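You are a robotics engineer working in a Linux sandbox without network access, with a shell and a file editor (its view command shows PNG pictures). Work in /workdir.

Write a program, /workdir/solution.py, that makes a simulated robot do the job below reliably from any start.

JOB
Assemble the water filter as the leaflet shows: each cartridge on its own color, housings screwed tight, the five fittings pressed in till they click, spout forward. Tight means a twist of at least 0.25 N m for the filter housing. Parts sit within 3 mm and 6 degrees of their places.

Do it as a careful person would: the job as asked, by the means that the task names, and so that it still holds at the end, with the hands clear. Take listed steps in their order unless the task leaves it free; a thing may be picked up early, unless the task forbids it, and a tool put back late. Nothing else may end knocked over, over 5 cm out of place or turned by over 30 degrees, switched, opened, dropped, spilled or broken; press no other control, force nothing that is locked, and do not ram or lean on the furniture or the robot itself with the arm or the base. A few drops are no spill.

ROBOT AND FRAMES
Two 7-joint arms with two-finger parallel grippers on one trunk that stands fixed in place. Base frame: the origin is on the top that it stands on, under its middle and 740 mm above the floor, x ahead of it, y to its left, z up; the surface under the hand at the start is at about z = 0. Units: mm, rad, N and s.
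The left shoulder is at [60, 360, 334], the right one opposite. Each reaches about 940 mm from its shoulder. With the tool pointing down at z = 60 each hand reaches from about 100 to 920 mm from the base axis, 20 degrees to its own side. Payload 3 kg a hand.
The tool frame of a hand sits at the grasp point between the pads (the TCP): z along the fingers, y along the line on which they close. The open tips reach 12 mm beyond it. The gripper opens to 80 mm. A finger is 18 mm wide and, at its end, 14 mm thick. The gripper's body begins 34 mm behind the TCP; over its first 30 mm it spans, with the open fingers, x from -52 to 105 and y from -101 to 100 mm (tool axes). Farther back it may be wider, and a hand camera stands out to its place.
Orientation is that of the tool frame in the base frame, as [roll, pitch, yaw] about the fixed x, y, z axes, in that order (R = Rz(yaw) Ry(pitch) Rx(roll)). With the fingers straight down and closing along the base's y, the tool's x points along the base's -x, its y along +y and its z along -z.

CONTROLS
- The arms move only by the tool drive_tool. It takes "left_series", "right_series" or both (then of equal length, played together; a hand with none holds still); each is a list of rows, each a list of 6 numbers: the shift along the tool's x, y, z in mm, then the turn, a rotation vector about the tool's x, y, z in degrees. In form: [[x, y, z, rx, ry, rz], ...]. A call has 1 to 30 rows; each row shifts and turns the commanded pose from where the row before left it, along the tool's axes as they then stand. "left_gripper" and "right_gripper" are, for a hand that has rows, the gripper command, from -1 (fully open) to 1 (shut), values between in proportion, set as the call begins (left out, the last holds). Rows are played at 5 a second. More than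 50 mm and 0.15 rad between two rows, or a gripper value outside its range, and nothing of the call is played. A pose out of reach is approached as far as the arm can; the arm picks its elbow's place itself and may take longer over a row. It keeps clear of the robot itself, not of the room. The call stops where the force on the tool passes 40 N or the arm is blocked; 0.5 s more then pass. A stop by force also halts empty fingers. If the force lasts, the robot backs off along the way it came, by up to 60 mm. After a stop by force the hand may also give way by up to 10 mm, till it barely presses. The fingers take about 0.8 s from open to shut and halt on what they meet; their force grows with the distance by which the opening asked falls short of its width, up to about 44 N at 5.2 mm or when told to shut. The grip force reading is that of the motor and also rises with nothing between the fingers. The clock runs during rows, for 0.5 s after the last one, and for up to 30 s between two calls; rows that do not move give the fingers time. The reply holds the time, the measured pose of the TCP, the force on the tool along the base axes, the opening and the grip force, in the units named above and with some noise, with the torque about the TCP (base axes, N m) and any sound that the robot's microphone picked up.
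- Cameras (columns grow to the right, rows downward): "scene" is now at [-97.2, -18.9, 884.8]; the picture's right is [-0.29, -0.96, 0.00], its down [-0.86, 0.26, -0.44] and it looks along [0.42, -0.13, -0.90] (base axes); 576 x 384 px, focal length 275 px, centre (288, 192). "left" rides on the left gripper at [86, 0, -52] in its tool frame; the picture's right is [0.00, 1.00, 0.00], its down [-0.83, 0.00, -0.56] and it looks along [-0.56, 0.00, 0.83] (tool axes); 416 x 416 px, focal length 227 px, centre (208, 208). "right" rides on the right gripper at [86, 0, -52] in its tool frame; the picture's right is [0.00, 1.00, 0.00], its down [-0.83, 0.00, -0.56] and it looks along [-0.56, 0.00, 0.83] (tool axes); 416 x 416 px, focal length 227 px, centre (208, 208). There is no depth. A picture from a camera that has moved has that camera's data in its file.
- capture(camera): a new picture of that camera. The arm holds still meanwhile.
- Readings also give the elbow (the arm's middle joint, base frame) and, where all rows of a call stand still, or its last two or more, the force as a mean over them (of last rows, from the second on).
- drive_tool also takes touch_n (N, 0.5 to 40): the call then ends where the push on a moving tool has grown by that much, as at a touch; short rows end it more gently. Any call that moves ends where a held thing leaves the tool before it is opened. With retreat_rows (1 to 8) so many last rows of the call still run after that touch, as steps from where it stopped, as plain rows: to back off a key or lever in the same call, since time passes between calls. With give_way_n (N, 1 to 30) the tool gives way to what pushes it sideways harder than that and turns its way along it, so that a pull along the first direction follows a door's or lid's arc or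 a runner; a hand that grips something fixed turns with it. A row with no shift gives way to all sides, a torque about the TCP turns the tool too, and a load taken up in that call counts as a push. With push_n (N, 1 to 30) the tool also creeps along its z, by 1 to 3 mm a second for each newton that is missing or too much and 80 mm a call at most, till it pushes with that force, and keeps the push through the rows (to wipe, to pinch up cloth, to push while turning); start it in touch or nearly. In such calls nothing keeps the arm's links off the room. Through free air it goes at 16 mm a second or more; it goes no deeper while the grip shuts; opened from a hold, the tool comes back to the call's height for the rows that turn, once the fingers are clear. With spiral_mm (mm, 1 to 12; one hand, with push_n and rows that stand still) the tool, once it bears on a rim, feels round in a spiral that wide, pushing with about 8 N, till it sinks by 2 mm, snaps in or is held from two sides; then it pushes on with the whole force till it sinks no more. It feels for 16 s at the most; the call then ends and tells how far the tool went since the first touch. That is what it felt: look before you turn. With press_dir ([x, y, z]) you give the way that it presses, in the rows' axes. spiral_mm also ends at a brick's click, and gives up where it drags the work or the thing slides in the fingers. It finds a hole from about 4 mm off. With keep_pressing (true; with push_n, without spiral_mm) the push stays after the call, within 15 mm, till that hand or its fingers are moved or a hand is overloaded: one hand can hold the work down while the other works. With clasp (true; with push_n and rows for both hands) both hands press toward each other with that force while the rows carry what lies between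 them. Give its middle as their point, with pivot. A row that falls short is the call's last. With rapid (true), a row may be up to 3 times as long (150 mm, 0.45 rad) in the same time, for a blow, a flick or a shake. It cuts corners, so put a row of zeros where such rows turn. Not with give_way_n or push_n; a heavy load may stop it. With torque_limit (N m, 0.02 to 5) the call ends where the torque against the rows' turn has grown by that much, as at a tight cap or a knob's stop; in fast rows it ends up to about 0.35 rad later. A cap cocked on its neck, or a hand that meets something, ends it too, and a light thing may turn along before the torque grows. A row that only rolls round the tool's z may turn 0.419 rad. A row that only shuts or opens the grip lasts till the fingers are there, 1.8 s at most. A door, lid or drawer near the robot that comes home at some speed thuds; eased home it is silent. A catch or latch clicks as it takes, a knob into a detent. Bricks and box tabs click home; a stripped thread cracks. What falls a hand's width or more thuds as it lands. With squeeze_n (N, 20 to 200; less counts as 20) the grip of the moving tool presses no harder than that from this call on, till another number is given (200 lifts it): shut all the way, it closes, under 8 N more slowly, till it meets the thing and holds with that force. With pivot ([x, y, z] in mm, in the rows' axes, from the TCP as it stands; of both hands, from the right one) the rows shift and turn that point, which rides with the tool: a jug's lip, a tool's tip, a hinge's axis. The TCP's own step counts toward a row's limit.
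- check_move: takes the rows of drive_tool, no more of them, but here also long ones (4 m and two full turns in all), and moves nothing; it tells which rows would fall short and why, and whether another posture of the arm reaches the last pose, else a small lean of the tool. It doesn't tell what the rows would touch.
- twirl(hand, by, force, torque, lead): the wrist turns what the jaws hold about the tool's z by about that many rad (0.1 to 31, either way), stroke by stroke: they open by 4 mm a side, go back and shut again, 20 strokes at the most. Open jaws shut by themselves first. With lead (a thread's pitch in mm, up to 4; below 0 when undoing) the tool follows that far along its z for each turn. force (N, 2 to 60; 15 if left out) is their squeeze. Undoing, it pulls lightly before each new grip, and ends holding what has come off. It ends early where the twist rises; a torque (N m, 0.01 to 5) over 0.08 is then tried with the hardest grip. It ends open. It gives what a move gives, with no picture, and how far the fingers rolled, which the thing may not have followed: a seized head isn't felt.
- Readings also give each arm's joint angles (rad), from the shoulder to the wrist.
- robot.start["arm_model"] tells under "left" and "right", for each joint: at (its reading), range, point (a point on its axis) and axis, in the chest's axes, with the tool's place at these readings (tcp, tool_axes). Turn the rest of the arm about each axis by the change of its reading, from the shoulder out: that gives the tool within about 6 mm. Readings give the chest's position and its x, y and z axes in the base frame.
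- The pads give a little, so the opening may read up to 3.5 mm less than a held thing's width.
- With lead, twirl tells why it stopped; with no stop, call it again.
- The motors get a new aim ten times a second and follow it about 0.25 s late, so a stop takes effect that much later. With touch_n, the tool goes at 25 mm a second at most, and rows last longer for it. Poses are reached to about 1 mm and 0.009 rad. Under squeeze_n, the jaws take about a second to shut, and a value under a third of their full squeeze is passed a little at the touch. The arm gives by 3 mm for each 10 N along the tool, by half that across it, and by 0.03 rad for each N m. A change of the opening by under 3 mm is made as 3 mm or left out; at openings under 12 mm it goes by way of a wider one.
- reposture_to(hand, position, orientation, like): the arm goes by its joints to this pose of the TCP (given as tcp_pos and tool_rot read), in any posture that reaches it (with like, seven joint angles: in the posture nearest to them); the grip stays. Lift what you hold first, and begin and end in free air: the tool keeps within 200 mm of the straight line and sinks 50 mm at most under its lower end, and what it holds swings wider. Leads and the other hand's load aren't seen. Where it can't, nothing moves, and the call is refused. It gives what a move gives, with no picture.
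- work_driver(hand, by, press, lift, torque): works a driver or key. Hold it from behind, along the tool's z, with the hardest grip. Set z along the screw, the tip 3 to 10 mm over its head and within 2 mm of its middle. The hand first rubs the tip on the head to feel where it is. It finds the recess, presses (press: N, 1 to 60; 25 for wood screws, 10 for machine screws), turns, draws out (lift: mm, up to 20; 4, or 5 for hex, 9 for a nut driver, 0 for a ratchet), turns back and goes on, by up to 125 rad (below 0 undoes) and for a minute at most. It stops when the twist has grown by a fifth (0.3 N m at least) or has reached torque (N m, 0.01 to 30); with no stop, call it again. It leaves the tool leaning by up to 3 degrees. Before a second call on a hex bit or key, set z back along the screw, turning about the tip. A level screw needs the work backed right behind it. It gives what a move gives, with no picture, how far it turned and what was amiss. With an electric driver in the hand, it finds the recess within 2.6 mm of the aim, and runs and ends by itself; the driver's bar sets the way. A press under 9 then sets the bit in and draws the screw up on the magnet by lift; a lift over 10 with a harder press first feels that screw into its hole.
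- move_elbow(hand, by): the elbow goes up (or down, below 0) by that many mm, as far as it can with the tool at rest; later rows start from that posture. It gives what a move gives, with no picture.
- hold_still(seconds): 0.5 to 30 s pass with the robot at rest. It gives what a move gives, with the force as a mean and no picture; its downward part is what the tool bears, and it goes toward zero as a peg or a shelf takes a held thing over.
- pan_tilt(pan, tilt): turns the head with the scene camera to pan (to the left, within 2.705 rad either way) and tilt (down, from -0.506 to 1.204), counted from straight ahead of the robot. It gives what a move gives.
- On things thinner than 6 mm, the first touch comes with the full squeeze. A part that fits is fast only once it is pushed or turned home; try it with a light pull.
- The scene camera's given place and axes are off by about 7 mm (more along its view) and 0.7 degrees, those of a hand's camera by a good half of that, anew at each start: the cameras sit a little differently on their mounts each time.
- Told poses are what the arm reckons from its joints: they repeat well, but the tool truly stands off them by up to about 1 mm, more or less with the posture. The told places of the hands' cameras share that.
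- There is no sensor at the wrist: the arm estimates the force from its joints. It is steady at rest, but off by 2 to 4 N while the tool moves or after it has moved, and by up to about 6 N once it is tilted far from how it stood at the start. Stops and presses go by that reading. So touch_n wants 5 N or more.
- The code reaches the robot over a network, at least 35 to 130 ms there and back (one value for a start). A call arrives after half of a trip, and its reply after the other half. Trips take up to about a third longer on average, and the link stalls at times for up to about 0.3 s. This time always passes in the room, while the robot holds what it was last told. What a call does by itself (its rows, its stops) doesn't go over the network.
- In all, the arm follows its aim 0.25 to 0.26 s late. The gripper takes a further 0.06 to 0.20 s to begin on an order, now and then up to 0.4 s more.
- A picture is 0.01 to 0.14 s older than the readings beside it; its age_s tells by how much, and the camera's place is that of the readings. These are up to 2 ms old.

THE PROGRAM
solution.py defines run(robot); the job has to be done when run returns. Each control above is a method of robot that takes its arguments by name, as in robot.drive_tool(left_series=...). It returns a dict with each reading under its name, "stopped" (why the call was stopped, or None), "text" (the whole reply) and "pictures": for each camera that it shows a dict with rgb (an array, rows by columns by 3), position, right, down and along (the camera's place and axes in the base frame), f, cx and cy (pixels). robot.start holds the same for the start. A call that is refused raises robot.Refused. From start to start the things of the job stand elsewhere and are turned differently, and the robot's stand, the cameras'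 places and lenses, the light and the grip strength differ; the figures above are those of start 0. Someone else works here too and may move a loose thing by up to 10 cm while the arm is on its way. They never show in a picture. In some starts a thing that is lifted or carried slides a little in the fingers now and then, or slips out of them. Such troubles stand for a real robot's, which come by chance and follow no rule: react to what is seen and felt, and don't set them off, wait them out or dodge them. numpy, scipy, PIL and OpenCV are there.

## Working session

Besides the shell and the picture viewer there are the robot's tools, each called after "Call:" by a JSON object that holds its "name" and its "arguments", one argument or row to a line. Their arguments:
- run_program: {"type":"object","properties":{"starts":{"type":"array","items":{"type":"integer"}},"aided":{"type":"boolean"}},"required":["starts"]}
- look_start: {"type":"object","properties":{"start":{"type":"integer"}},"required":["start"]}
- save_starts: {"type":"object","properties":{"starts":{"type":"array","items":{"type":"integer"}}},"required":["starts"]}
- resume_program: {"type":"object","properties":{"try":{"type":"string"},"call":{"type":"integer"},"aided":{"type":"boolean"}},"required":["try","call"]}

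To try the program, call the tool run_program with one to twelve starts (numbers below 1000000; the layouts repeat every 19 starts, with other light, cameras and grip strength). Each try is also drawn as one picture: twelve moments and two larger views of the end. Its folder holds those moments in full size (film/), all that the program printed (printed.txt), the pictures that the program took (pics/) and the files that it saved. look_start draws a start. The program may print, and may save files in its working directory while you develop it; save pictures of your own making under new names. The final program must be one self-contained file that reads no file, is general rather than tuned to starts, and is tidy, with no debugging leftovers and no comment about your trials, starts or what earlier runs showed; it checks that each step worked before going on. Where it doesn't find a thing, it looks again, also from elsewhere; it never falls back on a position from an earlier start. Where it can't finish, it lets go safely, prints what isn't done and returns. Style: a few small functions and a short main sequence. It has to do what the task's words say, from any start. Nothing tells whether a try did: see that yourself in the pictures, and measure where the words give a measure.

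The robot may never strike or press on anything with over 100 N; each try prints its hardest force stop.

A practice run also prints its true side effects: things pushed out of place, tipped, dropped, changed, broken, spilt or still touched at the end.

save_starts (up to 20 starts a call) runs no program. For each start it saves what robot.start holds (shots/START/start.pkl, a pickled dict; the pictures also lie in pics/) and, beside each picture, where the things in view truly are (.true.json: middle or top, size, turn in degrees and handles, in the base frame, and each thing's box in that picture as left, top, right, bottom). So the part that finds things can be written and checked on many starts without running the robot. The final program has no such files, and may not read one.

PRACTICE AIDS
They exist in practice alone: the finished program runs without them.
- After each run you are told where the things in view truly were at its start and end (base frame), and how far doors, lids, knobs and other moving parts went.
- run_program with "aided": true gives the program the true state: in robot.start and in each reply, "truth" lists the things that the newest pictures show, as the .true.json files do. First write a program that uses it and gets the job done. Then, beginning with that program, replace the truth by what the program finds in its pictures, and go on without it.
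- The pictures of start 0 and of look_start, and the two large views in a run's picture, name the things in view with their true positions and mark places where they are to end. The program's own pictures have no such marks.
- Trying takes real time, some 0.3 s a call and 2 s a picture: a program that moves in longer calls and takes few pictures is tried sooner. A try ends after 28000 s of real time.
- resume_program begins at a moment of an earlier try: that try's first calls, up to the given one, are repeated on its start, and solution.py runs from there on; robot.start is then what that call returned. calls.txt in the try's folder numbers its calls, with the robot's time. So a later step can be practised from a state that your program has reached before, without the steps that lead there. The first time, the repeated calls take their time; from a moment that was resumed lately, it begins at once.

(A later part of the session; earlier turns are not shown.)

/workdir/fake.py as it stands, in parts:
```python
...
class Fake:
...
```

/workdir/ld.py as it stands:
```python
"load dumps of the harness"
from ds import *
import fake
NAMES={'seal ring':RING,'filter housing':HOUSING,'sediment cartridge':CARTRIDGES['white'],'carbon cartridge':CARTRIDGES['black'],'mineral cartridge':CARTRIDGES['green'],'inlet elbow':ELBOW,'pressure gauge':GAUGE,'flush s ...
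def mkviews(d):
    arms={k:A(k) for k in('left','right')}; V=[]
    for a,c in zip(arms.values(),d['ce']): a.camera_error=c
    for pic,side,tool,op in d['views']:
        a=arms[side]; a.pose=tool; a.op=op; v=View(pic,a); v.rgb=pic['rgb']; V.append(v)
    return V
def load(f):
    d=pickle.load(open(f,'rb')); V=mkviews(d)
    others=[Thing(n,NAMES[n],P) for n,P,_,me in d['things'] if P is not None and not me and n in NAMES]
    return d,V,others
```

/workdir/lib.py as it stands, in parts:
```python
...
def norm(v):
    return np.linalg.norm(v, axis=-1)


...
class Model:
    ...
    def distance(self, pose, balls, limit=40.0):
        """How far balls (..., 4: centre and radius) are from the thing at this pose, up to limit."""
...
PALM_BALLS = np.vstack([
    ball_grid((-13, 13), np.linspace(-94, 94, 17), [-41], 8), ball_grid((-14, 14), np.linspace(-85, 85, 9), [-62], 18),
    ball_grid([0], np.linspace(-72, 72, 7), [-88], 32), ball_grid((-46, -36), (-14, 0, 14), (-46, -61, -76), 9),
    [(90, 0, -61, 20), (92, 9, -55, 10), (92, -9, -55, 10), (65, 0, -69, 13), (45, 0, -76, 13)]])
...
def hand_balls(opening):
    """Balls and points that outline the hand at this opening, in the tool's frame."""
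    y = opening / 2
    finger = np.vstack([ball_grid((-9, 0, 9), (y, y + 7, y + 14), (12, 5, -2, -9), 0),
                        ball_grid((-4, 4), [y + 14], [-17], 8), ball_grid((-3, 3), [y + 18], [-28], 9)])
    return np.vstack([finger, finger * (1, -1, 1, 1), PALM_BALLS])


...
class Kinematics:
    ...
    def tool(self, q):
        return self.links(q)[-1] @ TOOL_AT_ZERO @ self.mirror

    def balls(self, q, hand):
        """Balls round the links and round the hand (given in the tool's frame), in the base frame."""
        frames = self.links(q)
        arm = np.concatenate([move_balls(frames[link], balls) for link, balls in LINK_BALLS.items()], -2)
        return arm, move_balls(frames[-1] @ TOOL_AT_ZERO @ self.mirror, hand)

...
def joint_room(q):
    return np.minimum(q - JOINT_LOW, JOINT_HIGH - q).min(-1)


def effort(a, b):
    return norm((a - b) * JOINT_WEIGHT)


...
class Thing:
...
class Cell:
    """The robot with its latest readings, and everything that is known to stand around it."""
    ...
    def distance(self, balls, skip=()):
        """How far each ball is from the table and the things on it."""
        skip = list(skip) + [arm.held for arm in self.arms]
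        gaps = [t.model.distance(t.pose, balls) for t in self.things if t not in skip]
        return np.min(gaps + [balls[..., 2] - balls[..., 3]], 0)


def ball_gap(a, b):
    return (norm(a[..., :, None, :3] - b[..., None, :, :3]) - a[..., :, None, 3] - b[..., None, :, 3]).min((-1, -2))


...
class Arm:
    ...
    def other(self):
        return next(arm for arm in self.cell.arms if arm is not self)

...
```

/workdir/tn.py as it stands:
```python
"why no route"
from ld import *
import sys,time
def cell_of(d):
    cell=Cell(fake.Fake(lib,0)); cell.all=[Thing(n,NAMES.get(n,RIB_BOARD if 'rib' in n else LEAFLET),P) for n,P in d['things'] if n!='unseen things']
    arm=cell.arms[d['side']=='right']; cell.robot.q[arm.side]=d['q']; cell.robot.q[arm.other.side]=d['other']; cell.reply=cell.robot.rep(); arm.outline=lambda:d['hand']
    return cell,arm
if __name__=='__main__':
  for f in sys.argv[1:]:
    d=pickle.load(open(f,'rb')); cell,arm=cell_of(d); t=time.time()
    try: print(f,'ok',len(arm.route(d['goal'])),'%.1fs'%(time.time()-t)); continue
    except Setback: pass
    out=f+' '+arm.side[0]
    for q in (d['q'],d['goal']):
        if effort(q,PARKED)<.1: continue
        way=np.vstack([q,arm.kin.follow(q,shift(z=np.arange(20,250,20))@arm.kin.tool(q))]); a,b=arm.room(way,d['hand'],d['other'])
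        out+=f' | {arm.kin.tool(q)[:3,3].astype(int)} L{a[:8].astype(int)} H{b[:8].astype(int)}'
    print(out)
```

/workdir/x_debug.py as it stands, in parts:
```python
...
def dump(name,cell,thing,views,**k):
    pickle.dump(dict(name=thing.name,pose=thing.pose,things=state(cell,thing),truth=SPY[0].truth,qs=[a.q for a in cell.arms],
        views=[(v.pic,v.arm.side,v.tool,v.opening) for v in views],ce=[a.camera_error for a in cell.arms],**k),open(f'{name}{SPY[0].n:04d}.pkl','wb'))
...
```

```bash
cd /workdir; grep -v ' survey ' runs/012_start11/out.txt | cut -c1-165 | grep -E 'MOVE|REFAS|filter base [0-9]|SETBACK|twirl|REFUSED|drive[0-9]|see filter spout|see inlet' | sed 's/cost .* rise/rise/; s/stopped in row [0-9]*//; s/ lean 0 hd/ hd/; s/refit filter //; s/ tilt 0 yaw/ yaw/' | cut -c1-150 | tail -n +8 | head -120
```

```text
  #96 SETBACK it slipped out of the fingers
#118 t246 MOVE seal ring: left tilt 0 w5/7 rise 55,55 -> filter base [ 334. -135.   57.] lean 0
  #125 reposture_to REFUSED it found no way there; nothing moved
  #126 reposture_to REFUSED it found no way there; nothing moved
  #126 reposture_to REFUSED it found no way there; nothing moved
  #128 reposture_to REFUSED it found no way there; nothing moved
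  #134 SETBACK the hand met something on its way down
#156 t336 MOVE seal ring: left tilt 0 w5/7 rise 55,55 -> filter base [ 334. -135.   57.] lean 0
  #171 reposture_to REFUSED it found no way there; nothing moved
 #174 base 0.38>0.39 by [ 0.5 -0.4  0. ] 0.2deg; at [304. -50.  32.] hd -0 err [-0.7  0.2 -0.5] yaw 0
#187 t396 MOVE sediment cartridge: right tilt 0 w37/10 rise 55,55 -> filter base [334.  37.  39.] lean 0
 #200 base 0.44>0.44 by [-0.5  0.2  0. ] 0.0deg; at [303. -49.  32.] hd 0 err [-1.6  0.9 -0.5] yaw 0
  #204 t434 drive20 r [335.7  36.6 102.3] F [-0. -2.  2.] op 37.9 the right went: [1.2, -0.3, -20.7] : sank/held
  #205 t437 drive22 r [335.9  36.9 102.2] F [-6. -9. 23.] op 37.9 
#215 t450 MOVE carbon cartridge: left tilt 0 w37/10 rise 55,55 -> filter base [334. -49.  39.] lean 0
 #228 base 0.34>0.47 by [ 0.6 -1.5  0. ] 0.0deg; at [304. -51.  32.] hd 0 err [-0.6 -0.8 -0.5] yaw 0
  #232 t488 drive20 l [334.9 -50.2 101.8] F [1. 1. 2.] op 37.7 the left went: [-1.5, -0.1, -20.6] : sank/held
  #233 t490 drive22 l [334.7 -50.6 101.7] F [-3.  9. 20.] op 37.7 
#245 t514 MOVE mineral cartridge: right tilt -30 w37/10 rise 55,55 -> filter base [ 334. -135.   39.] lean 0
 #256 base 0.32>0.33 by [-0.2  0.4  0. ] 0.1deg; at [304. -49.  32.] hd 0 err [-1.4  1.1 -0.5] yaw 0
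  #260 t545 drive22 r [ 334.2 -135.6  101.8] F [-1. -5. 19.] op 37.4 
#270 t561 MOVE filter housing: right tilt -45 w56/10 rise 85,145 -> None [110.  41.   0.] lean 0
  #276 SETBACK the hand met something on its way down
#282 t585 MOVE filter housing: right tilt -45 w56/10 rise 85,145 -> None [110. -29.   0.] lean 0
#306 t635 MOVE filter housing: left tilt 0 w35/10 rise 145,100 -> filter base [334. -49.  50.] lean 0
  #316 reposture_to REFUSED it found no way there; nothing moved
 #319 base 0.52>0.57 by [ 0.3 -0.8  0. ] 0.1deg; at [304. -50.  32.] hd -0 err [-0.9 -0.1 -0.5] yaw 0
  #323 t676 drive10 l [333.1 -50.4 152.5] F [-0.  0.  2.] op 35.0 the left went: [0.0, 0.0, 0.0] : sank/held
  #324 t728 twirl l [334.6 -50.3 146.3] F [-0.  3.  1.] op 53.8 fingers rolled: 12.409 strokes: 6 stopped: the twist at the wrist rose to the torque a
#346 t774 MOVE filter housing: left tilt 0 w35/10 rise 40,100 -> filter base [ 334. -135.   50.] lean 0
 #357 base 0.21>0.26 by [-1. -0.  0.] 1.1deg; at [303. -49.  32.] hd -1 err [-2.2  0.6 -0.5] yaw 0
  #361 t811 drive10 l [ 334.  -135.9  153.1] F [-1.  0.  1.] op 34.6 the left went: [2.2, 0.3, -4.9] : sank/held
  #362 t872 twirl l [ 333.6 -136.   146.9] F [ 1.  0. -1.] op 53.8 fingers rolled: 12.497 strokes: 6 stopped: the twist at the wrist rose to the torqu
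#386 t927 MOVE filter housing: right tilt -55 w56/10 rise 55,145 -> None [110.  41.   0.] lean 0
#423 t1003 MOVE filter housing: right tilt 45 w56/10 rise 40,145 -> None [110.  41.   0.] lean 0
#446 t1051 MOVE filter housing: right tilt 0 w35/10 rise 145,100 -> filter base [334.  37.  50.] lean 0
 #461 base 0.37>0.39 by [-0.5  0.   0. ] 0.0deg; at [303. -49.  32.] hd -0 err [-2.   1.1 -0.5] yaw 0
  #465 t1101 drive10 r [334.7  36.5 152.6] F [ 0. -1. -0.] op 34.3 the right went: [0.9, -1.1, -5.4] : sank/held
  #466 t1162 twirl r [334.   36.6 145.9] F [ 0.  1. -2.] op 52.8 fingers rolled: 12.427 strokes: 7 stopped: the twist at the wrist rose to the torque 
 #483 see inlet elbow 0.54 at [ 153. -214.   10.] lean 94 hd 115 err [0.9 0.8 1.1] tilt 90 yaw 24 
#483 t1193 MOVE inlet elbow: left tilt 110 w34/10 rise 55,40 -> None [460. 309.  19.] lean 90
  #485 reposture_to REFUSED it found no way there; nothing moved
  #491 SETBACK the hand met something on its way down
#501 t1236 MOVE pressure gauge: left tilt -10 w38/10 rise 40,40 -> filter base [260.   3.  41.] lean 0
  #503 reposture_to REFUSED it found no way there; nothing moved
  #504 reposture_to REFUSED it found no way there; nothing moved
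  #509 SETBACK the hand met something on its way down
#521 t1277 MOVE flush stopper: right tilt 45 w22/5 rise 40,40 -> filter base [259. -53.  41.] lean 0
 #536 base 0.20>0.38 by [-1.6  0.2  0. ] 0.4deg; at [302. -49.  32.] hd 0 err [-2.1  1.3 -0.5] yaw 0
  #540 t1322 drive20 r [253.2 -49.5  71.1] F [-0.  4. -0.] op 20.6 the right went: [1.9, -0.4, -13.0] heard: snap : sank/held
#557 t1358 MOVE tap knob: right tilt -20 w29/10 rise 40,40 -> filter base [ 259. -105.   41.] lean 0
  #567 reposture_to REFUSED it found no way there; nothing moved
 #572 base 0.19>0.28 by [-1.8  0.4  0. ] 0.6deg; at [302. -49.  32.] hd 0 err [-2.3  1.4 -0.5] yaw 0
  #576 t1406 drive20 r [ 262.1 -105.7   67.8] F [-1.  2. -1.] op 28.3 the right went: [3.0, -0.9, -11.9] heard: snap : sank/held
 #615 see inlet elbow 0.52 at [ 153. -214.    9.] lean 90 hd 114 err [0.7 0.8 0. ] tilt 90 yaw 24 
#615 t1482 MOVE inlet elbow: left tilt -90 w18/10 rise 40,40 -> None [460. 310.  19.] lean 90
 #638 see inlet elbow 0.56 at [441. 300.  20.] lean 93 hd 137 err [0.8 0.4 0.7] tilt 90 yaw 46 
#638 t1532 MOVE inlet elbow: right tilt -45 w34/10 rise 40,40 -> None [ 540. -451.    9.] lean 90
 #668 see inlet elbow 0.53 at [ 557. -458.    9.] lean 90 hd -91 err [-2.6 -0.1  0. ] tilt 90 yaw 179 
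#668 t1603 MOVE inlet elbow: right tilt 60 w34/10 rise 40,40 -> peg board [ 325. -261.   14.] lean 0
  #683 t1645 drive8 r [ 337.2 -259.5   40.9] F [ 3. -1.  2.] op 33.1 the right went: [0.5, -0.3, -11.3] : sank/held
 #695 see inlet elbow 0.56 at [ 330. -255.   34.] hd 61 err [-0.5  1.4 -1.2] yaw -28 
#695 t1673 MOVE inlet elbow: left tilt -10 w34/10 rise 55,40 -> peg board [ 325. -261.   14.] lean 0
  #711 t1709 drive8 l [ 318.2 -267.    44.6] F [-1.  1.  2.] op 34.1 the left went: [0.2, 0.3, -10.8] : sank/held
 #720 see inlet elbow 0.56 at [ 319. -266.   34.] hd -148 err [ 0.1  0.7 -0.6] yaw 121 
#720 t1728 MOVE inlet elbow: left tilt -20 w34/10 rise 40,40 -> filter base [259.  59.  41.] lean 0
  #730 reposture_to REFUSED it found no way there; nothing moved
  #731 reposture_to REFUSED it found no way there; nothing moved
 #734 base 0.08>0.24 by [ 1.3 -2.9  0. ] 0.5deg; at [304. -52.  32.] hd -1 err [ 0.  -1.6 -0.5] yaw 0
  #738 t1763 drive20 l [259.7  66.   71.4] F [ 0. -1.  4.] op 34.1 the left went: [-1.0, 0.7, -11.1] heard: snap : sank/held
 #750 see inlet elbow 0.70 at [258.  67.  61.] hd 90 err [-1.8  0.8 -1.3] yaw 0 
#763 t1815 MOVE pressure gauge: left tilt 32 w38/10 rise 40,40 -> filter base [259.   3.  41.] lean 0
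 #775 base 0.13>0.18 by [ 1.5 -0.1  0. ] 0.1deg; at [304. -49.  32.] hd -0 err [ 0.2  1.2 -0.5] yaw 0
  #779 t1849 drive20 l [256.6   0.6  71.3] F [0. 1. 5.] op 36.7 the left went: [-3.5, -2.1, -12.1] heard: snap : sank/held
 #797 see filter spout 0.58 at [ 299. -423.   75.] lean 2 hd 3 err [-0.8  0.7  0.6] tilt 2 yaw 0 
#797 t1886 MOVE filter spout: right tilt 60 w19/10 rise 130,130 -> filter base [ 259. -157.   41.] lean 0
  #802 SETBACK the hand met something on its way down
 #827 see filter spout 0.61 at [ 299. -423.   74.] lean 2 hd -0 err [-0.7  0.7 -0.2] tilt 2 yaw -1 
#827 t1938 MOVE filter spout: right tilt -15 w9/10 rise 55,55 -> filter base [ 259. -156.   41.] lean 0
 #837 base 0.18>0.20 by [-0.6 -0.   0. ] 0.2deg; at [302. -48.  32.] hd 0 err [-1.9  1.5 -0.5] yaw 0
  #840 t1977 drive20 r [ 254.5 -153.2  158.2] F [ 2. -2. 10.] op 8.4 the right went: [-3.6, 3.6, -1.9]
  #840 SETBACK it did not go in
  #846 t2001 drive8 r [ 319.3 -427.6  140.2] F [ 1. -0.  7.] op 8.4 the right went: [-1.0, -4.8, -1.5]
  #846 SETBACK it did not go in
 #874 see filter spout 0.49 at [ 261. -406.   32.] lean 93 hd 62 err [ 0.  -0.5 -0.6] tilt 93 yaw 270 
#874 t2055 MOVE filter spout: right tilt -90 w19/10 rise 40,40 -> None [369. 258.  20.] lean 90
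  #886 reposture_to REFUSED it found no way there; nothing moved
 #900 see filter spout 0.45 at [428. 283.  19.] lean 94 hd -90 err [-0.9  0.6  0.5] tilt 93 yaw 102 
#900 t2104 MOVE filter spout: right tilt -60 w19/10 rise 40,40 -> None [369. 258.  20.] lean 90
 #921 see filter spout 0.46 at [430. 282.  18.] lean 94 hd -90 err [-1.1  0.7  0.2] tilt 93 yaw 101 
#921 t2140 MOVE filter spout: right tilt -60 w19/10 rise 40,40 -> None [369. 258.  20.] lean 90
 #942 see filter spout 0.44 at [430. 282.  18.] lean 93 hd -90 err [-1.3  0.3  0.2] tilt 93 yaw 101 
#942 t2175 MOVE filter spout: right tilt -60 w19/10 rise 40,40 -> None [369. 258.  20.] lean 90
 #963 see filter spout 0.44 at [430. 281.  19.] lean 94 hd -90 err [-0.9  0.7  0.6] tilt 93 yaw 101 
#963 t2210 MOVE filter spout: right tilt -60 w19/10 rise 40,40 -> None [369. 258.  20.] lean 90
 #984 see filter spout 0.46 at [430. 282.  18.] lean 94 hd -90 err [-1.   0.6  0.3] tilt 93 yaw 101 
#984 t2245 MOVE filter spout: right tilt -60 w19/10 rise 40,40 -> None [369. 258.  20.] lean 90
 #1022 see filter spout 0.39 at [431. 282.  18.] lean 92 hd -90 err [-0.4 -0.4 -0.3] tilt 93 yaw 101 
#1022 t2313 MOVE filter spout: right tilt 60 w19/10 rise 40,130 -> filter base [ 259. -157.   41.] lean 0
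 #1034 base 0.11>0.11 by [-1. -1.  0.] 0.5deg; at [302. -50.  32.] hd -0 err [-2.4  0.  -0.5] yaw 0
  #1038 t2349 drive20 r [ 258.9 -166.2   69. ] F [ 0. -1. -1.] op 17.5 the right went: [2.1, -1.1, -11.4] heard: snap : sank/held
 #1051 see filter spout 0.37 at [ 281. -177.  100.] hd 12 err [ 0.9 -0.6 -2.2] yaw 13 
#1051 t2378 MOVE filter spout: left tilt 15 w9/10 rise 100,55 -> filter base [ 259. -157.   41.] lean 0
 #1061 base 0.02>0.04 by [4.  0.1 0. ] 2.6deg; at [307. -49.  32.] hd -3 err [-18.4   7.1  -0.5] yaw 10
  #1061 SETBACK the filter base is not where it was
  #1065 SETBACK something is in the way where it is to go
 #1092 see filter spout 0.48 at [ 246. -173.   15.] lean 100 hd -103 err [ 0.4 -0.2 -0.1] tilt 100 yaw 66 
 #1115 see filter spout 0.47 at [ 246. -173.   15.] lean 99 hd -103 err [ 0.5 -0.2 -0.5] tilt 100 yaw 66 
  #1129 SETBACK a step of the leaflet could not be finished
```

```bash
cd /workdir; for s in 1 4 8 11 13 17; do echo == $s; grep -B3 'met something\|in the way\|did not close\|slipped out of the fingers$\|not where it' runs/012_start$s/out.txt | grep -v 'REFUSED\|^--\| see \|^[a-z]' | cut -c1-150 | sed 's/cost .* rise/rise/'; done
```

```text
== 1
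#94 t208 MOVE seal ring: left tilt 0 w5/7 rise 55,55 -> filter base [335.  65.  57.] lean 0
 #97 refit seal ring 0.61>0.84 by [0.4 0.9 0. ] 0.0deg; at [246. 495.  20.] lean 0 err [ 1.1  1.1 -0.5] tilt 0
  #102 t226 drive l [267.5 511.8  86.5] F [ 0. -0. -2.] op 0.0 stopped in row 4: the held thing left the tool
  #102 SETBACK it slipped out of the fingers
#387 t942 MOVE inlet elbow: left tilt -90 w34/10 rise 70,40 -> None [430. 519.  19.] lean 90
 #391 refit inlet elbow 0.61>0.63 by [-0.2 -1.3  0. ] 0.0deg; at [ 220. -294.   19.] lean 90 hd -14 err [ 0.1 -2.7 -0. ] tilt 90 yaw 256
  #395 SETBACK the hand met something on its way down
#554 t1278 MOVE inlet elbow: right tilt 90 w34/10 rise 40,40 -> None [ 540. -257.    9.] lean 90
 #563 refit inlet elbow 0.26>0.56 by [-0.7  2.6  0. ] 0.0deg; at [ 220. -290.   19.] lean 90 hd -15 err [-0.2  1.1 -0. ] tilt 90 yaw 256
  #566 SETBACK the hand met something on its way down
#600 t1376 MOVE inlet elbow: left tilt -90 w34/10 rise 70,40 -> None [432. 522.  19.] lean 90
 #604 refit inlet elbow 0.62>0.64 by [-0. -1.  0.] 0.0deg; at [ 220. -293.   19.] lean 90 hd -15 err [ 0.5 -2.3 -0. ] tilt 90 yaw 256
  #608 SETBACK the hand met something on its way down
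 #650 refit inlet elbow 0.29>0.65 by [-0.5  2.1  0. ] 0.0deg; at [ 220. -290.   19.] lean 90 hd -14 err [-0.3  0.7 -0. ] tilt 90 yaw 256
  #655 SETBACK the hand met something on its way down
#683 t1560 MOVE inlet elbow: left tilt -90 w34/10 rise 70,40 -> None [432. 521.  19.] lean 90
 #687 refit inlet elbow 0.63>0.67 by [-0.2 -1.4  0. ] 0.0deg; at [ 220. -294.   19.] lean 90 hd -14 err [ 0.2 -2.8 -0. ] tilt 90 yaw 256
  #691 SETBACK the hand met something on its way down
#721 t1643 MOVE inlet elbow: right tilt 90 w34/10 rise 40,40 -> None [ 530. -240.    9.] lean 90
 #731 refit inlet elbow 0.34>0.50 by [-0.3  2.4  0. ] 0.0deg; at [ 220. -290.   19.] lean 90 hd -14 err [ 0.1  1.1 -0. ] tilt 90 yaw 256
  #734 SETBACK the hand met something on its way down
== 4
#60 t133 MOVE seal ring: right tilt 0 w5/7 rise 55,55 -> filter base [335.  50.  57.] lean 0
 #63 refit seal ring 0.81>0.81 by [0.  0.2 0. ] 0.0deg; at [246. 349.  20.] lean 0 err [-0.7  1.9 -0.5] tilt 0
  #69 t153 repos r [298.9 369.1 175.9] F [-1. -2. -1.] op 0.0 heard: thud stopped: the held thing left the tool
  #69 SETBACK it slipped out of the fingers
== 8
#44 t101 MOVE seal ring: right tilt 15 w5/7 rise 55,55 -> filter base [335. 235.  57.] lean 0
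 #48 refit seal ring 0.60>0.74 by [1.3 0.3 0. ] 0.0deg; at [224. 357.  20.] lean 0 err [ 2.5 -0.  -0.5] tilt 0
  #51 SETBACK the hand met something on its way down
== 11
#87 t176 MOVE seal ring: right tilt 15 w5/7 rise 55,55 -> filter base [ 334. -135.   57.] lean 0
 #90 refit seal ring 0.80>0.80 by [ 0.1 -0.1  0. ] 0.0deg; at [253. 355.  20.] lean 0 err [-2.   0.8 -0.5] tilt 0
  #96 t196 repos r [256.4 356.  109. ] F [-1.  0. -3.] op 0.0 stopped: the held thing left the tool
  #96 SETBACK it slipped out of the fingers
 #130 refit seal ring 0.22>0.54 by [ 3.1 -1.3  0. ] 0.0deg; at [242. 380.  12.] lean 0 err [ 1.8 -1.3 -4.5] tilt 11
  #134 SETBACK the hand met something on its way down
#270 t561 MOVE filter housing: right tilt -45 w56/10 rise 85,145 -> None [110.  41.   0.] lean 0
 #274 refit filter housing 0.31>0.29 by [-0.3  0.3  0. ] 0.0deg; at [ 429. -416.   38.] lean 90 err [-2.6  1.  -0.5] tilt 90
  #276 t575 drive r [ 453.1 -402.6   52.4] F [2. 1. 2.] op 66.5 stopped in row 3: touch
  #276 SETBACK the hand met something on its way down
#483 t1193 MOVE inlet elbow: left tilt 110 w34/10 rise 55,40 -> None [460. 309.  19.] lean 90
 #487 refit inlet elbow 0.60>0.70 by [ 0.3 -0.6  0. ] 0.0deg; at [ 153. -215.   10.] lean 94 hd 115 err [1.2 0.2 1.1] tilt 90 yaw 24
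  #491 SETBACK the hand met something on its way down
 #506 refit pressure gauge 0.38>0.55 by [ 1.  -1.4  0. ] 0.0deg; at [ 226. -246.   27.] lean 0 err [ 1.2 -1.7 -0.8] tilt 0
  #509 SETBACK the hand met something on its way down
#797 t1886 MOVE filter spout: right tilt 60 w19/10 rise 130,130 -> filter base [ 259. -157.   41.] lean 0
 #800 refit filter spout 0.26>0.32 by [-0.8 -0.7  0. ] 0.0deg; at [ 298. -424.   75.] lean 2 hd 3 err [-1.6  0.   0.6] tilt 2 yaw 0
  #802 t1895 drive r [ 323.4 -430.9  148.6] F [0. 1. 1.] op 29.0 stopped in row 2: touch
  #802 SETBACK the hand met something on its way down
 #1061 held filter spout 0.22>0.16 by [1.9 0.  2.1] 4.4deg; at [ 237. -157.  158.] lean 4 hd 0 err [1.7 0.2 0.4] tilt 0 yaw 0
 #1061 held filter spout 0.22>0.27 by [ 0.  -0.5  0. ] 1.1deg; at [ 235. -157.  156.] lean 0 hd 1 err [-0.2 -0.3 -1.7] tilt 0 yaw 0
 #1061 refit filter base 0.02>0.04 by [4.  0.1 0. ] 2.6deg; at [307. -49.  32.] lean 0 hd -3 err [-18.4   7.1  -0.5] tilt 0 yaw 10
  #1061 SETBACK the filter base is not where it was
 #1063 held filter spout 0.30>0.30 by [-0.   0.1  0. ] 0.2deg; at [ 281. -177.  200.] lean 0 hd 13 err [-0.3 -0.2 -1.5] tilt 0 yaw 13
  #1065 t2402 drive l [ 304.  -172.2  145.5] F [-1.  1.  2.] op 9.6 stopped in row 4: touch
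  #1065 lowered 18.9 [-0.2 -0.7]
  #1065 SETBACK something is in the way where it is to go
  #1067 t2403 drive l [ 304.5 -172.1  145.3] F [-0. -1.  1.] op 9.6 stopped in row 1: touch
  #1067 lowered 145.3 [0.5 0.1]
== 13
#64 t140 MOVE seal ring: right tilt 0 w5/7 rise 55,55 -> filter base [336.  50.  57.] lean 0
 #68 refit seal ring 0.63>0.83 by [0.8 0.6 0. ] 0.0deg; at [258. 344.  20.] lean 0 err [ 2.1  0.8 -0.5] tilt 0
  #72 SETBACK the hand met something on its way down
 #398 refit inlet elbow 0.33>0.59 by [0.3 1.4 0. ] 0.0deg; at [ 206. -302.   19.] lean 90 hd 89 err [ 0.9  0.1 -0. ] tilt 90 yaw -1
  #402 SETBACK the hand met something on its way down
#460 t1145 MOVE flush stopper: left tilt 110 w18/10 rise 100,40 -> None [411. 339.  17.] lean 82
 #464 refit flush stopper 0.71>0.77 by [ 0.8 -0.6  0. ] 0.0deg; at [ 150. -248.   10.] lean 82 err [ 0.2 -0.9  0.5] tilt 83
  #469 SETBACK the hand met something on its way down
 #539 refit inlet elbow 0.46>0.60 by [0.7 0.8 0. ] 0.0deg; at [ 206. -302.   19.] lean 90 hd 89 err [ 1.1 -0.2 -0. ] tilt 90 yaw -1
  #543 SETBACK the hand met something on its way down
#552 t1328 MOVE flush stopper: left tilt 110 w18/10 rise 100,40 -> None [456. 399.  17.] lean 82
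 #556 refit flush stopper 0.75>0.80 by [ 0.6 -0.3  0. ] 0.0deg; at [ 150. -248.   10.] lean 82 err [-0.  -0.8  0.5] tilt 83
  #561 SETBACK the hand met something on its way down
#687 t1597 MOVE flush stopper: left tilt 110 w18/10 rise 100,40 -> None [456. 399.  17.] lean 82
 #691 refit flush stopper 0.73>0.80 by [ 0.5 -0.5  0. ] 0.0deg; at [ 150. -248.   10.] lean 82 err [-0.3 -0.9  0.5] tilt 83
  #696 SETBACK the hand met something on its way down
== 17
#346 t896 MOVE filter housing: left tilt 0 w35/10 rise 115,100 -> filter base [ 336. -237.   50.] lean 0
 #349 refit filter housing 0.53>0.58 by [-0.2  1.   0. ] 0.0deg; at [ 331. -231.   96.] lean 0 err [-1.5  0.5 -0.3] tilt 0
  #354 t915 drive l [ 330.4 -231.8  265.7] F [-0. -0.  1.] op 0.0 heard: thud stopped in row 8: the held thing left the tool
  #354 SETBACK it slipped out of the fingers
```

```bash
cd /workdir; cat > tr.py <<'E'
"reposture refusals"
from tn import *
R=[]
for f in sorted(glob.glob(f'runs/{sys.argv[1]}_start*/moves.pkl')):
    L=pickle.load(open(f,'rb'))[:400]
    cell=Cell(fake.Fake(lib,0))
    for d in L:
        cell.all=[Thing(n,NAMES[n],P) for n,P in d['things'] if n in NAMES]; arm=cell.arms[d['side']=='right']
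        way=np.linspace(d['q'],d['goal'],21); T=arm.kin.tool(way); tcp=T[:,:3,3]
        links,hand=arm.kin.balls(way,d['hand']); _,bare=arm.kin.balls(way,hand_balls(d['op']))
        gl=cell.distance(links[:,3:]).min(-1); gh=cell.distance(bare).min(-1)
        ends=np.concatenate([links[:,14:],bare[:,::3]],-2)
        fixed=np.vstack(arm.other.kin.balls(d['other'],PALM_BALLS[::4]))
        body=[t for t in cell.all if t.name in('pole','pedestal')]
        gb=np.min([t.model.distance(t.pose,ends,100).min(-1) for t in body],0)
        R.append(dict(f=f[9:-10],n=d['n'],side=d['side'][0],ok=d['got'] is not None,eff=effort(d['q'],d['goal']),jr0=joint_room(d['q']),jr1=joint_room(d['goal']),gl=gl.min(),gh0=gh[0],gh=gh.min(),gh1=gh[-1],self=ball_gap(ends,links[:,:7]).min(),oth=ball_gap(links,fixed).min(),body=gb.min(),
           dev=norm(tcp-np.linspace(tcp[0],tcp[-1],21)).max(),sink=min(tcp[[0,-1],2])-tcp[:,2].min(),z0=tcp[0,2],z1=tcp[-1,2],err=np.abs(d['got']-d['goal']).max() if d['got'] is not None else -1,held=bool(d['held']),q=d['q'],goal=d['goal'],tcp=tcp[-1],dt=d.get('dt',0)))
pickle.dump(R,open('v/refusals.pkl','wb'))
ok=[r for r in R if r['ok']]; no=[r for r in R if not r['ok']]; print(len(ok),len(no))
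K='eff jr0 jr1 gl gh0 gh gh1 self oth body dev sink z0 z1 err'.split()
for k in K: print(k,np.percentile([r[k] for r in ok],[0,2,10,50,90,98,100]))
last=None
for r in no:
    if last and last['f']==r['f'] and r['n']-last['n']<3: last=r; continue
    last=r; print(r['f'][5:],r['n'],r['side'],'H'*r['held'],' '.join(f"{k}{r[k]:.2g}" if k in('eff','jr0','jr1') else f"{k}{r[k]:.0f}" for k in K[:-1]),r['goal'].round(1))
E
OMP_NUM_THREADS=1 python3 tr.py 012 | cut -c1-200 | head -70
```

```text
1498 434
eff [0.01 0.07 0.27 1.02 1.7  2.25 2.86]
jr0 [0.   0.15 0.35 0.76 1.34 1.35 1.46]
jr1 [0.07 0.15 0.35 0.76 1.33 1.33 1.46]
gl [21.07 27.42 40.   40.   40.   40.   40.  ]
gh0 [ 3.01 19.47 32.73 40.   40.   40.   40.  ]
gh [ 0.15 17.56 23.5  40.   40.   40.   40.  ]
gh1 [15.32 22.25 33.04 40.   40.   40.   40.  ]
self [ 35.1   68.62 145.85 245.81 255.   258.51 273.46]
oth [ 30.96  45.19  66.34 411.68 496.48 501.46 536.54]
body [  3.  25.  40. 100. 100. 100. 100.]
dev [  0.     0.29   2.17  22.01 104.96 132.07 169.48]
sink [ 0.    0.    0.    0.    0.16  5.85 34.82]
z0 [  54.19   76.98   97.13  244.42  550.77  552.71 1038.86]
z1 [  54.     77.19   97.04  241.14  552.34  552.34 1038.05]
err [0.   0.   0.01 0.02 0.07 0.16 0.47]
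1 136 l H eff1.4 jr00.25 jr10.54 gl40 gh040 gh40 gh140 self99 oth491 body89 dev46 sink0 z0118 z1226 [ 0.2  0.  -0.6  2.5  0.8  0.3 -2. ]
1 380 l  eff1.2 jr00.79 jr10.35 gl40 gh040 gh21 gh123 self245 oth63 body37 dev61 sink0 z0380 z196 [ 0.4  1.3  1.2  1.6 -1.3  1.3 -3.3]
1 561 r  eff0.38 jr00.11 jr10.16 gl37 gh036 gh18 gh118 self62 oth452 body27 dev3 sink0 z0118 z164 [ 0.1  0.1  0.6  2.9  2.7 -0.2 -0.2]
1 589 l  eff1.3 jr00.66 jr10.35 gl40 gh040 gh19 gh123 self245 oth63 body36 dev64 sink0 z0374 z196 [ 0.4  1.3  1.2  1.6 -1.3  1.3 -3.3]
1 594 l  eff0.54 jr00.69 jr10.35 gl40 gh040 gh22 gh123 self245 oth63 body36 dev11 sink0 z0239 z196 [ 0.4  1.3  1.2  1.6 -1.3  1.3 -3.3]
1 631 l  eff1.3 jr00.78 jr10.35 gl40 gh040 gh23 gh123 self245 oth63 body36 dev76 sink0 z0546 z196 [ 0.4  1.3  1.2  1.6 -1.3  1.3 -3.3]
1 644 r  eff1.6 jr00.77 jr10.11 gl30 gh040 gh23 gh123 self49 oth454 body23 dev111 sink0 z0463 z1115 [ 0.1 -0.1  0.6  2.9  2.7 -0.3 -0.3]
1 677 l  eff0.89 jr00.73 jr10.35 gl40 gh040 gh22 gh123 self245 oth63 body36 dev39 sink0 z0288 z196 [ 0.4  1.3  1.2  1.6 -1.3  1.3 -3.3]
1 714 l  eff1 jr00.64 jr10.35 gl39 gh040 gh23 gh123 self245 oth63 body35 dev42 sink0 z0335 z196 [ 0.4  1.3  1.2  1.6 -1.3  1.3 -3.3]
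1 729 r  eff0.22 jr00.17 jr10.16 gl38 gh034 gh18 gh118 self63 oth504 body27 dev1 sink0 z0102 z164 [ 0.8  0.1 -0.5  2.9 -2.7 -0.2 -1.5]
11 84 r  eff0.77 jr00.87 jr11 gl40 gh028 gh26 gh126 self255 oth44 body25 dev4 sink3 z097 z197 [ 1.2  0.7  0.1  1.7  0.1  0.4 -0.4]
11 125 l  eff0.52 jr00.15 jr10.11 gl40 gh040 gh17 gh117 self48 oth504 body20 dev2 sink0 z094 z178 [-1.   0.1  0.9  2.9  2.7 -0.2 -3. ]
11 171 l H eff1.5 jr00.11 jr10.57 gl40 gh040 gh40 gh140 self126 oth492 body100 dev58 sink0 z0179 z1198 [ 0.2  0.1 -0.   2.5 -1.3  0.1 -0.5]
11 316 l H eff1.6 jr00.43 jr11.1 gl40 gh034 gh34 gh140 self135 oth132 body34 dev78 sink26 z0249 z1363 [-0.   0.1  1.2  2.  -0.2  1.1 -0.4]
11 485 l  eff0.27 jr00.94 jr10.7 gl38 gh027 gh17 gh117 self258 oth44 body19 dev1 sink0 z086 z172 [1.3 0.5 0.1 2.1 0.5 0.5 1.4]
11 503 l  eff0.57 jr00.53 jr11 gl40 gh040 gh20 gh123 self250 oth61 body25 dev7 sink0 z0103 z180 [ 1.3  0.6  0.   2.  -0.3  0.4  0.8]
11 567 r H eff1.4 jr00.34 jr10.1 gl40 gh040 gh40 gh140 self245 oth498 body100 dev58 sink0 z0542 z1974 [ 1.2 -0.  -1.2  1.1 -1.7  0.1 -3.5]
11 730 l H eff1.4 jr00.98 jr10.11 gl40 gh040 gh30 gh140 self221 oth76 body44 dev50 sink0 z0189 z1187 [ 1.3  0.1  0.2  2.4  2.2 -0.5 -0.8]
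11 886 r H eff1.6 jr00.27 jr10.85 gl40 gh040 gh40 gh140 self99 oth439 body100 dev131 sink0 z080 z1409 [ 1.   0.  -0.4  2.1 -1.2  0.3  0.2]
13 62 r  eff0.13 jr00.6 jr10.61 gl32 gh040 gh24 gh124 self245 oth57 body23 dev1 sink0 z0161 z1101 [ 0.7  1.1  0.9  1.3 -0.9  1.1 -3. ]
13 76 r  eff1.3 jr00.71 jr10.55 gl26 gh040 gh23 gh123 self246 oth46 body23 dev15 sink11 z096 z1100 [ 0.9  1.1  0.7  1.2 -0.7  0.8 -3.1]
13 237 l H eff2.4 jr00.84 jr10.4 gl40 gh024 gh24 gh140 self188 oth239 body67 dev39 sink0 z096 z1224 [ 1.1 -0.1 -0.1  2.6  0.8  1.4 -2.6]
13 389 l  eff0.12 jr00.48 jr10.43 gl40 gh040 gh27 gh127 self248 oth92 body40 dev0 sink0 z098 z190 [ 1.   0.6  0.3  2.1 -0.3  0.1 -3.2]
13 394 l  eff1.1 jr00.98 jr10.85 gl28 gh040 gh19 gh119 self246 oth38 body19 dev29 sink0 z0249 z194 [ 0.7  0.9  0.7  1.7 -0.7  0.9 -1.4]
13 429 r H eff1.6 jr00.16 jr10.51 gl40 gh023 gh22 gh140 self114 oth492 body23 dev83 sink0 z070 z1335 [ 0.3 -0.1 -0.5  2.4 -1.7 -0.1  1. ]
13 454 l  eff0.8 jr00.87 jr11.1 gl30 gh040 gh25 gh125 self254 oth41 body28 dev12 sink5 z078 z178 [ 1.   0.6  0.4  1.9  0.1  0.7 -1.9]
13 528 l  eff1.1 jr01.1 jr10.43 gl40 gh033 gh22 gh127 self249 oth81 body31 dev24 sink0 z0131 z190 [ 1.   0.6  0.3  2.1 -0.3  0.1 -3.2]
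13 536 l  eff0.77 jr00.96 jr10.85 gl28 gh040 gh20 gh120 self246 oth39 body19 dev17 sink0 z0325 z194 [ 0.7  0.9  0.7  1.7 -0.7  0.9 -1.4]
13 545 l  eff0.42 jr00.95 jr11 gl32 gh022 gh22 gh125 self247 oth31 body22 dev3 sink0 z0108 z178 [ 0.8  0.7  0.5  1.9 -0.1  0.7 -1.8]
13 585 l  eff1.1 jr01.2 jr10.43 gl40 gh035 gh23 gh127 self249 oth81 body33 dev27 sink0 z0133 z190 [ 1.   0.6  0.3  2.1 -0.3  0.1 -3.2]
13 651 l H eff3.1 jr00.45 jr10.34 gl40 gh021 gh21 gh140 self216 oth118 body100 dev141 sink0 z0113 z1279 [ 2.5 -0.1 -1.3  2.3  2.5 -0.2 -1. ]
13 681 l  eff0.8 jr00.88 jr11.1 gl31 gh040 gh25 gh125 self254 oth41 body28 dev12 sink5 z078 z178 [ 1.   0.6  0.4  1.9  0.1  0.7 -1.9]
13 718 l  eff0.8 jr00.88 jr11.1 gl30 gh040 gh25 gh125 self254 oth41 body28 dev12 sink5 z078 z178 [ 1.   0.6  0.4  1.9  0.1  0.7 -1.9]
13 735 l H eff2.5 jr00.86 jr10.45 gl40 gh040 gh24 gh140 self245 oth181 body100 dev158 sink0 z0370 z167 [-0.   0.3 -0.   2.4 -0.   0.9 -3.2]
17 76 l H eff1.9 jr00.19 jr10.69 gl40 gh040 gh40 gh140 self125 oth279 body89 dev74 sink1 z087 z1233 [ 1.1  0.1 -0.2  2.3 -1.   0.4 -1.2]
4 86 l H eff1.5 jr00.11 jr10.46 gl40 gh040 gh40 gh140 self94 oth441 body56 dev65 sink0 z086 z1235 [ 0.5 -0.  -0.1  2.6 -1.1 -0.1  0. ]
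8 59 l  eff2.3 jr01.3 jr10.15 gl40 gh040 gh40 gh140 self27 oth496 body100 dev112 sink0 z0553 z1136 [ 0.6 -1.5 -1.5  2.9 -1.3  1.7 -2.2]
```

```bash
cd /workdir && ls && wc -l src/*.py
```

```text
ba.py
build.py
cal_004_right.npy
cal_005_left.npy
cal_005_right.npy
dims.py
ds.py
e1.py
e2.py
e3.py
e4.py
ed.py
fake.py
k.py
ld.py
lib.py
logm.py
mont.py
par.sh
pics
runs
shots
show.py
solution.py
src
start0
t.py
tc.py
tn.py
tp.py
tr.py
tv.py
tva.sh
tw.py
v
x_collect.py
x_debug.py
  226 src/a_geom.py
   60 src/b_models.py
  130 src/c_kin.py
  334 src/d_vision.py
  203 src/e_robot.py
   60 src/exp_lib.py
  219 src/f_plan.py
  144 src/g_look.py
  167 src/h_handle.py
   91 src/i_main.py
 1634 total
```

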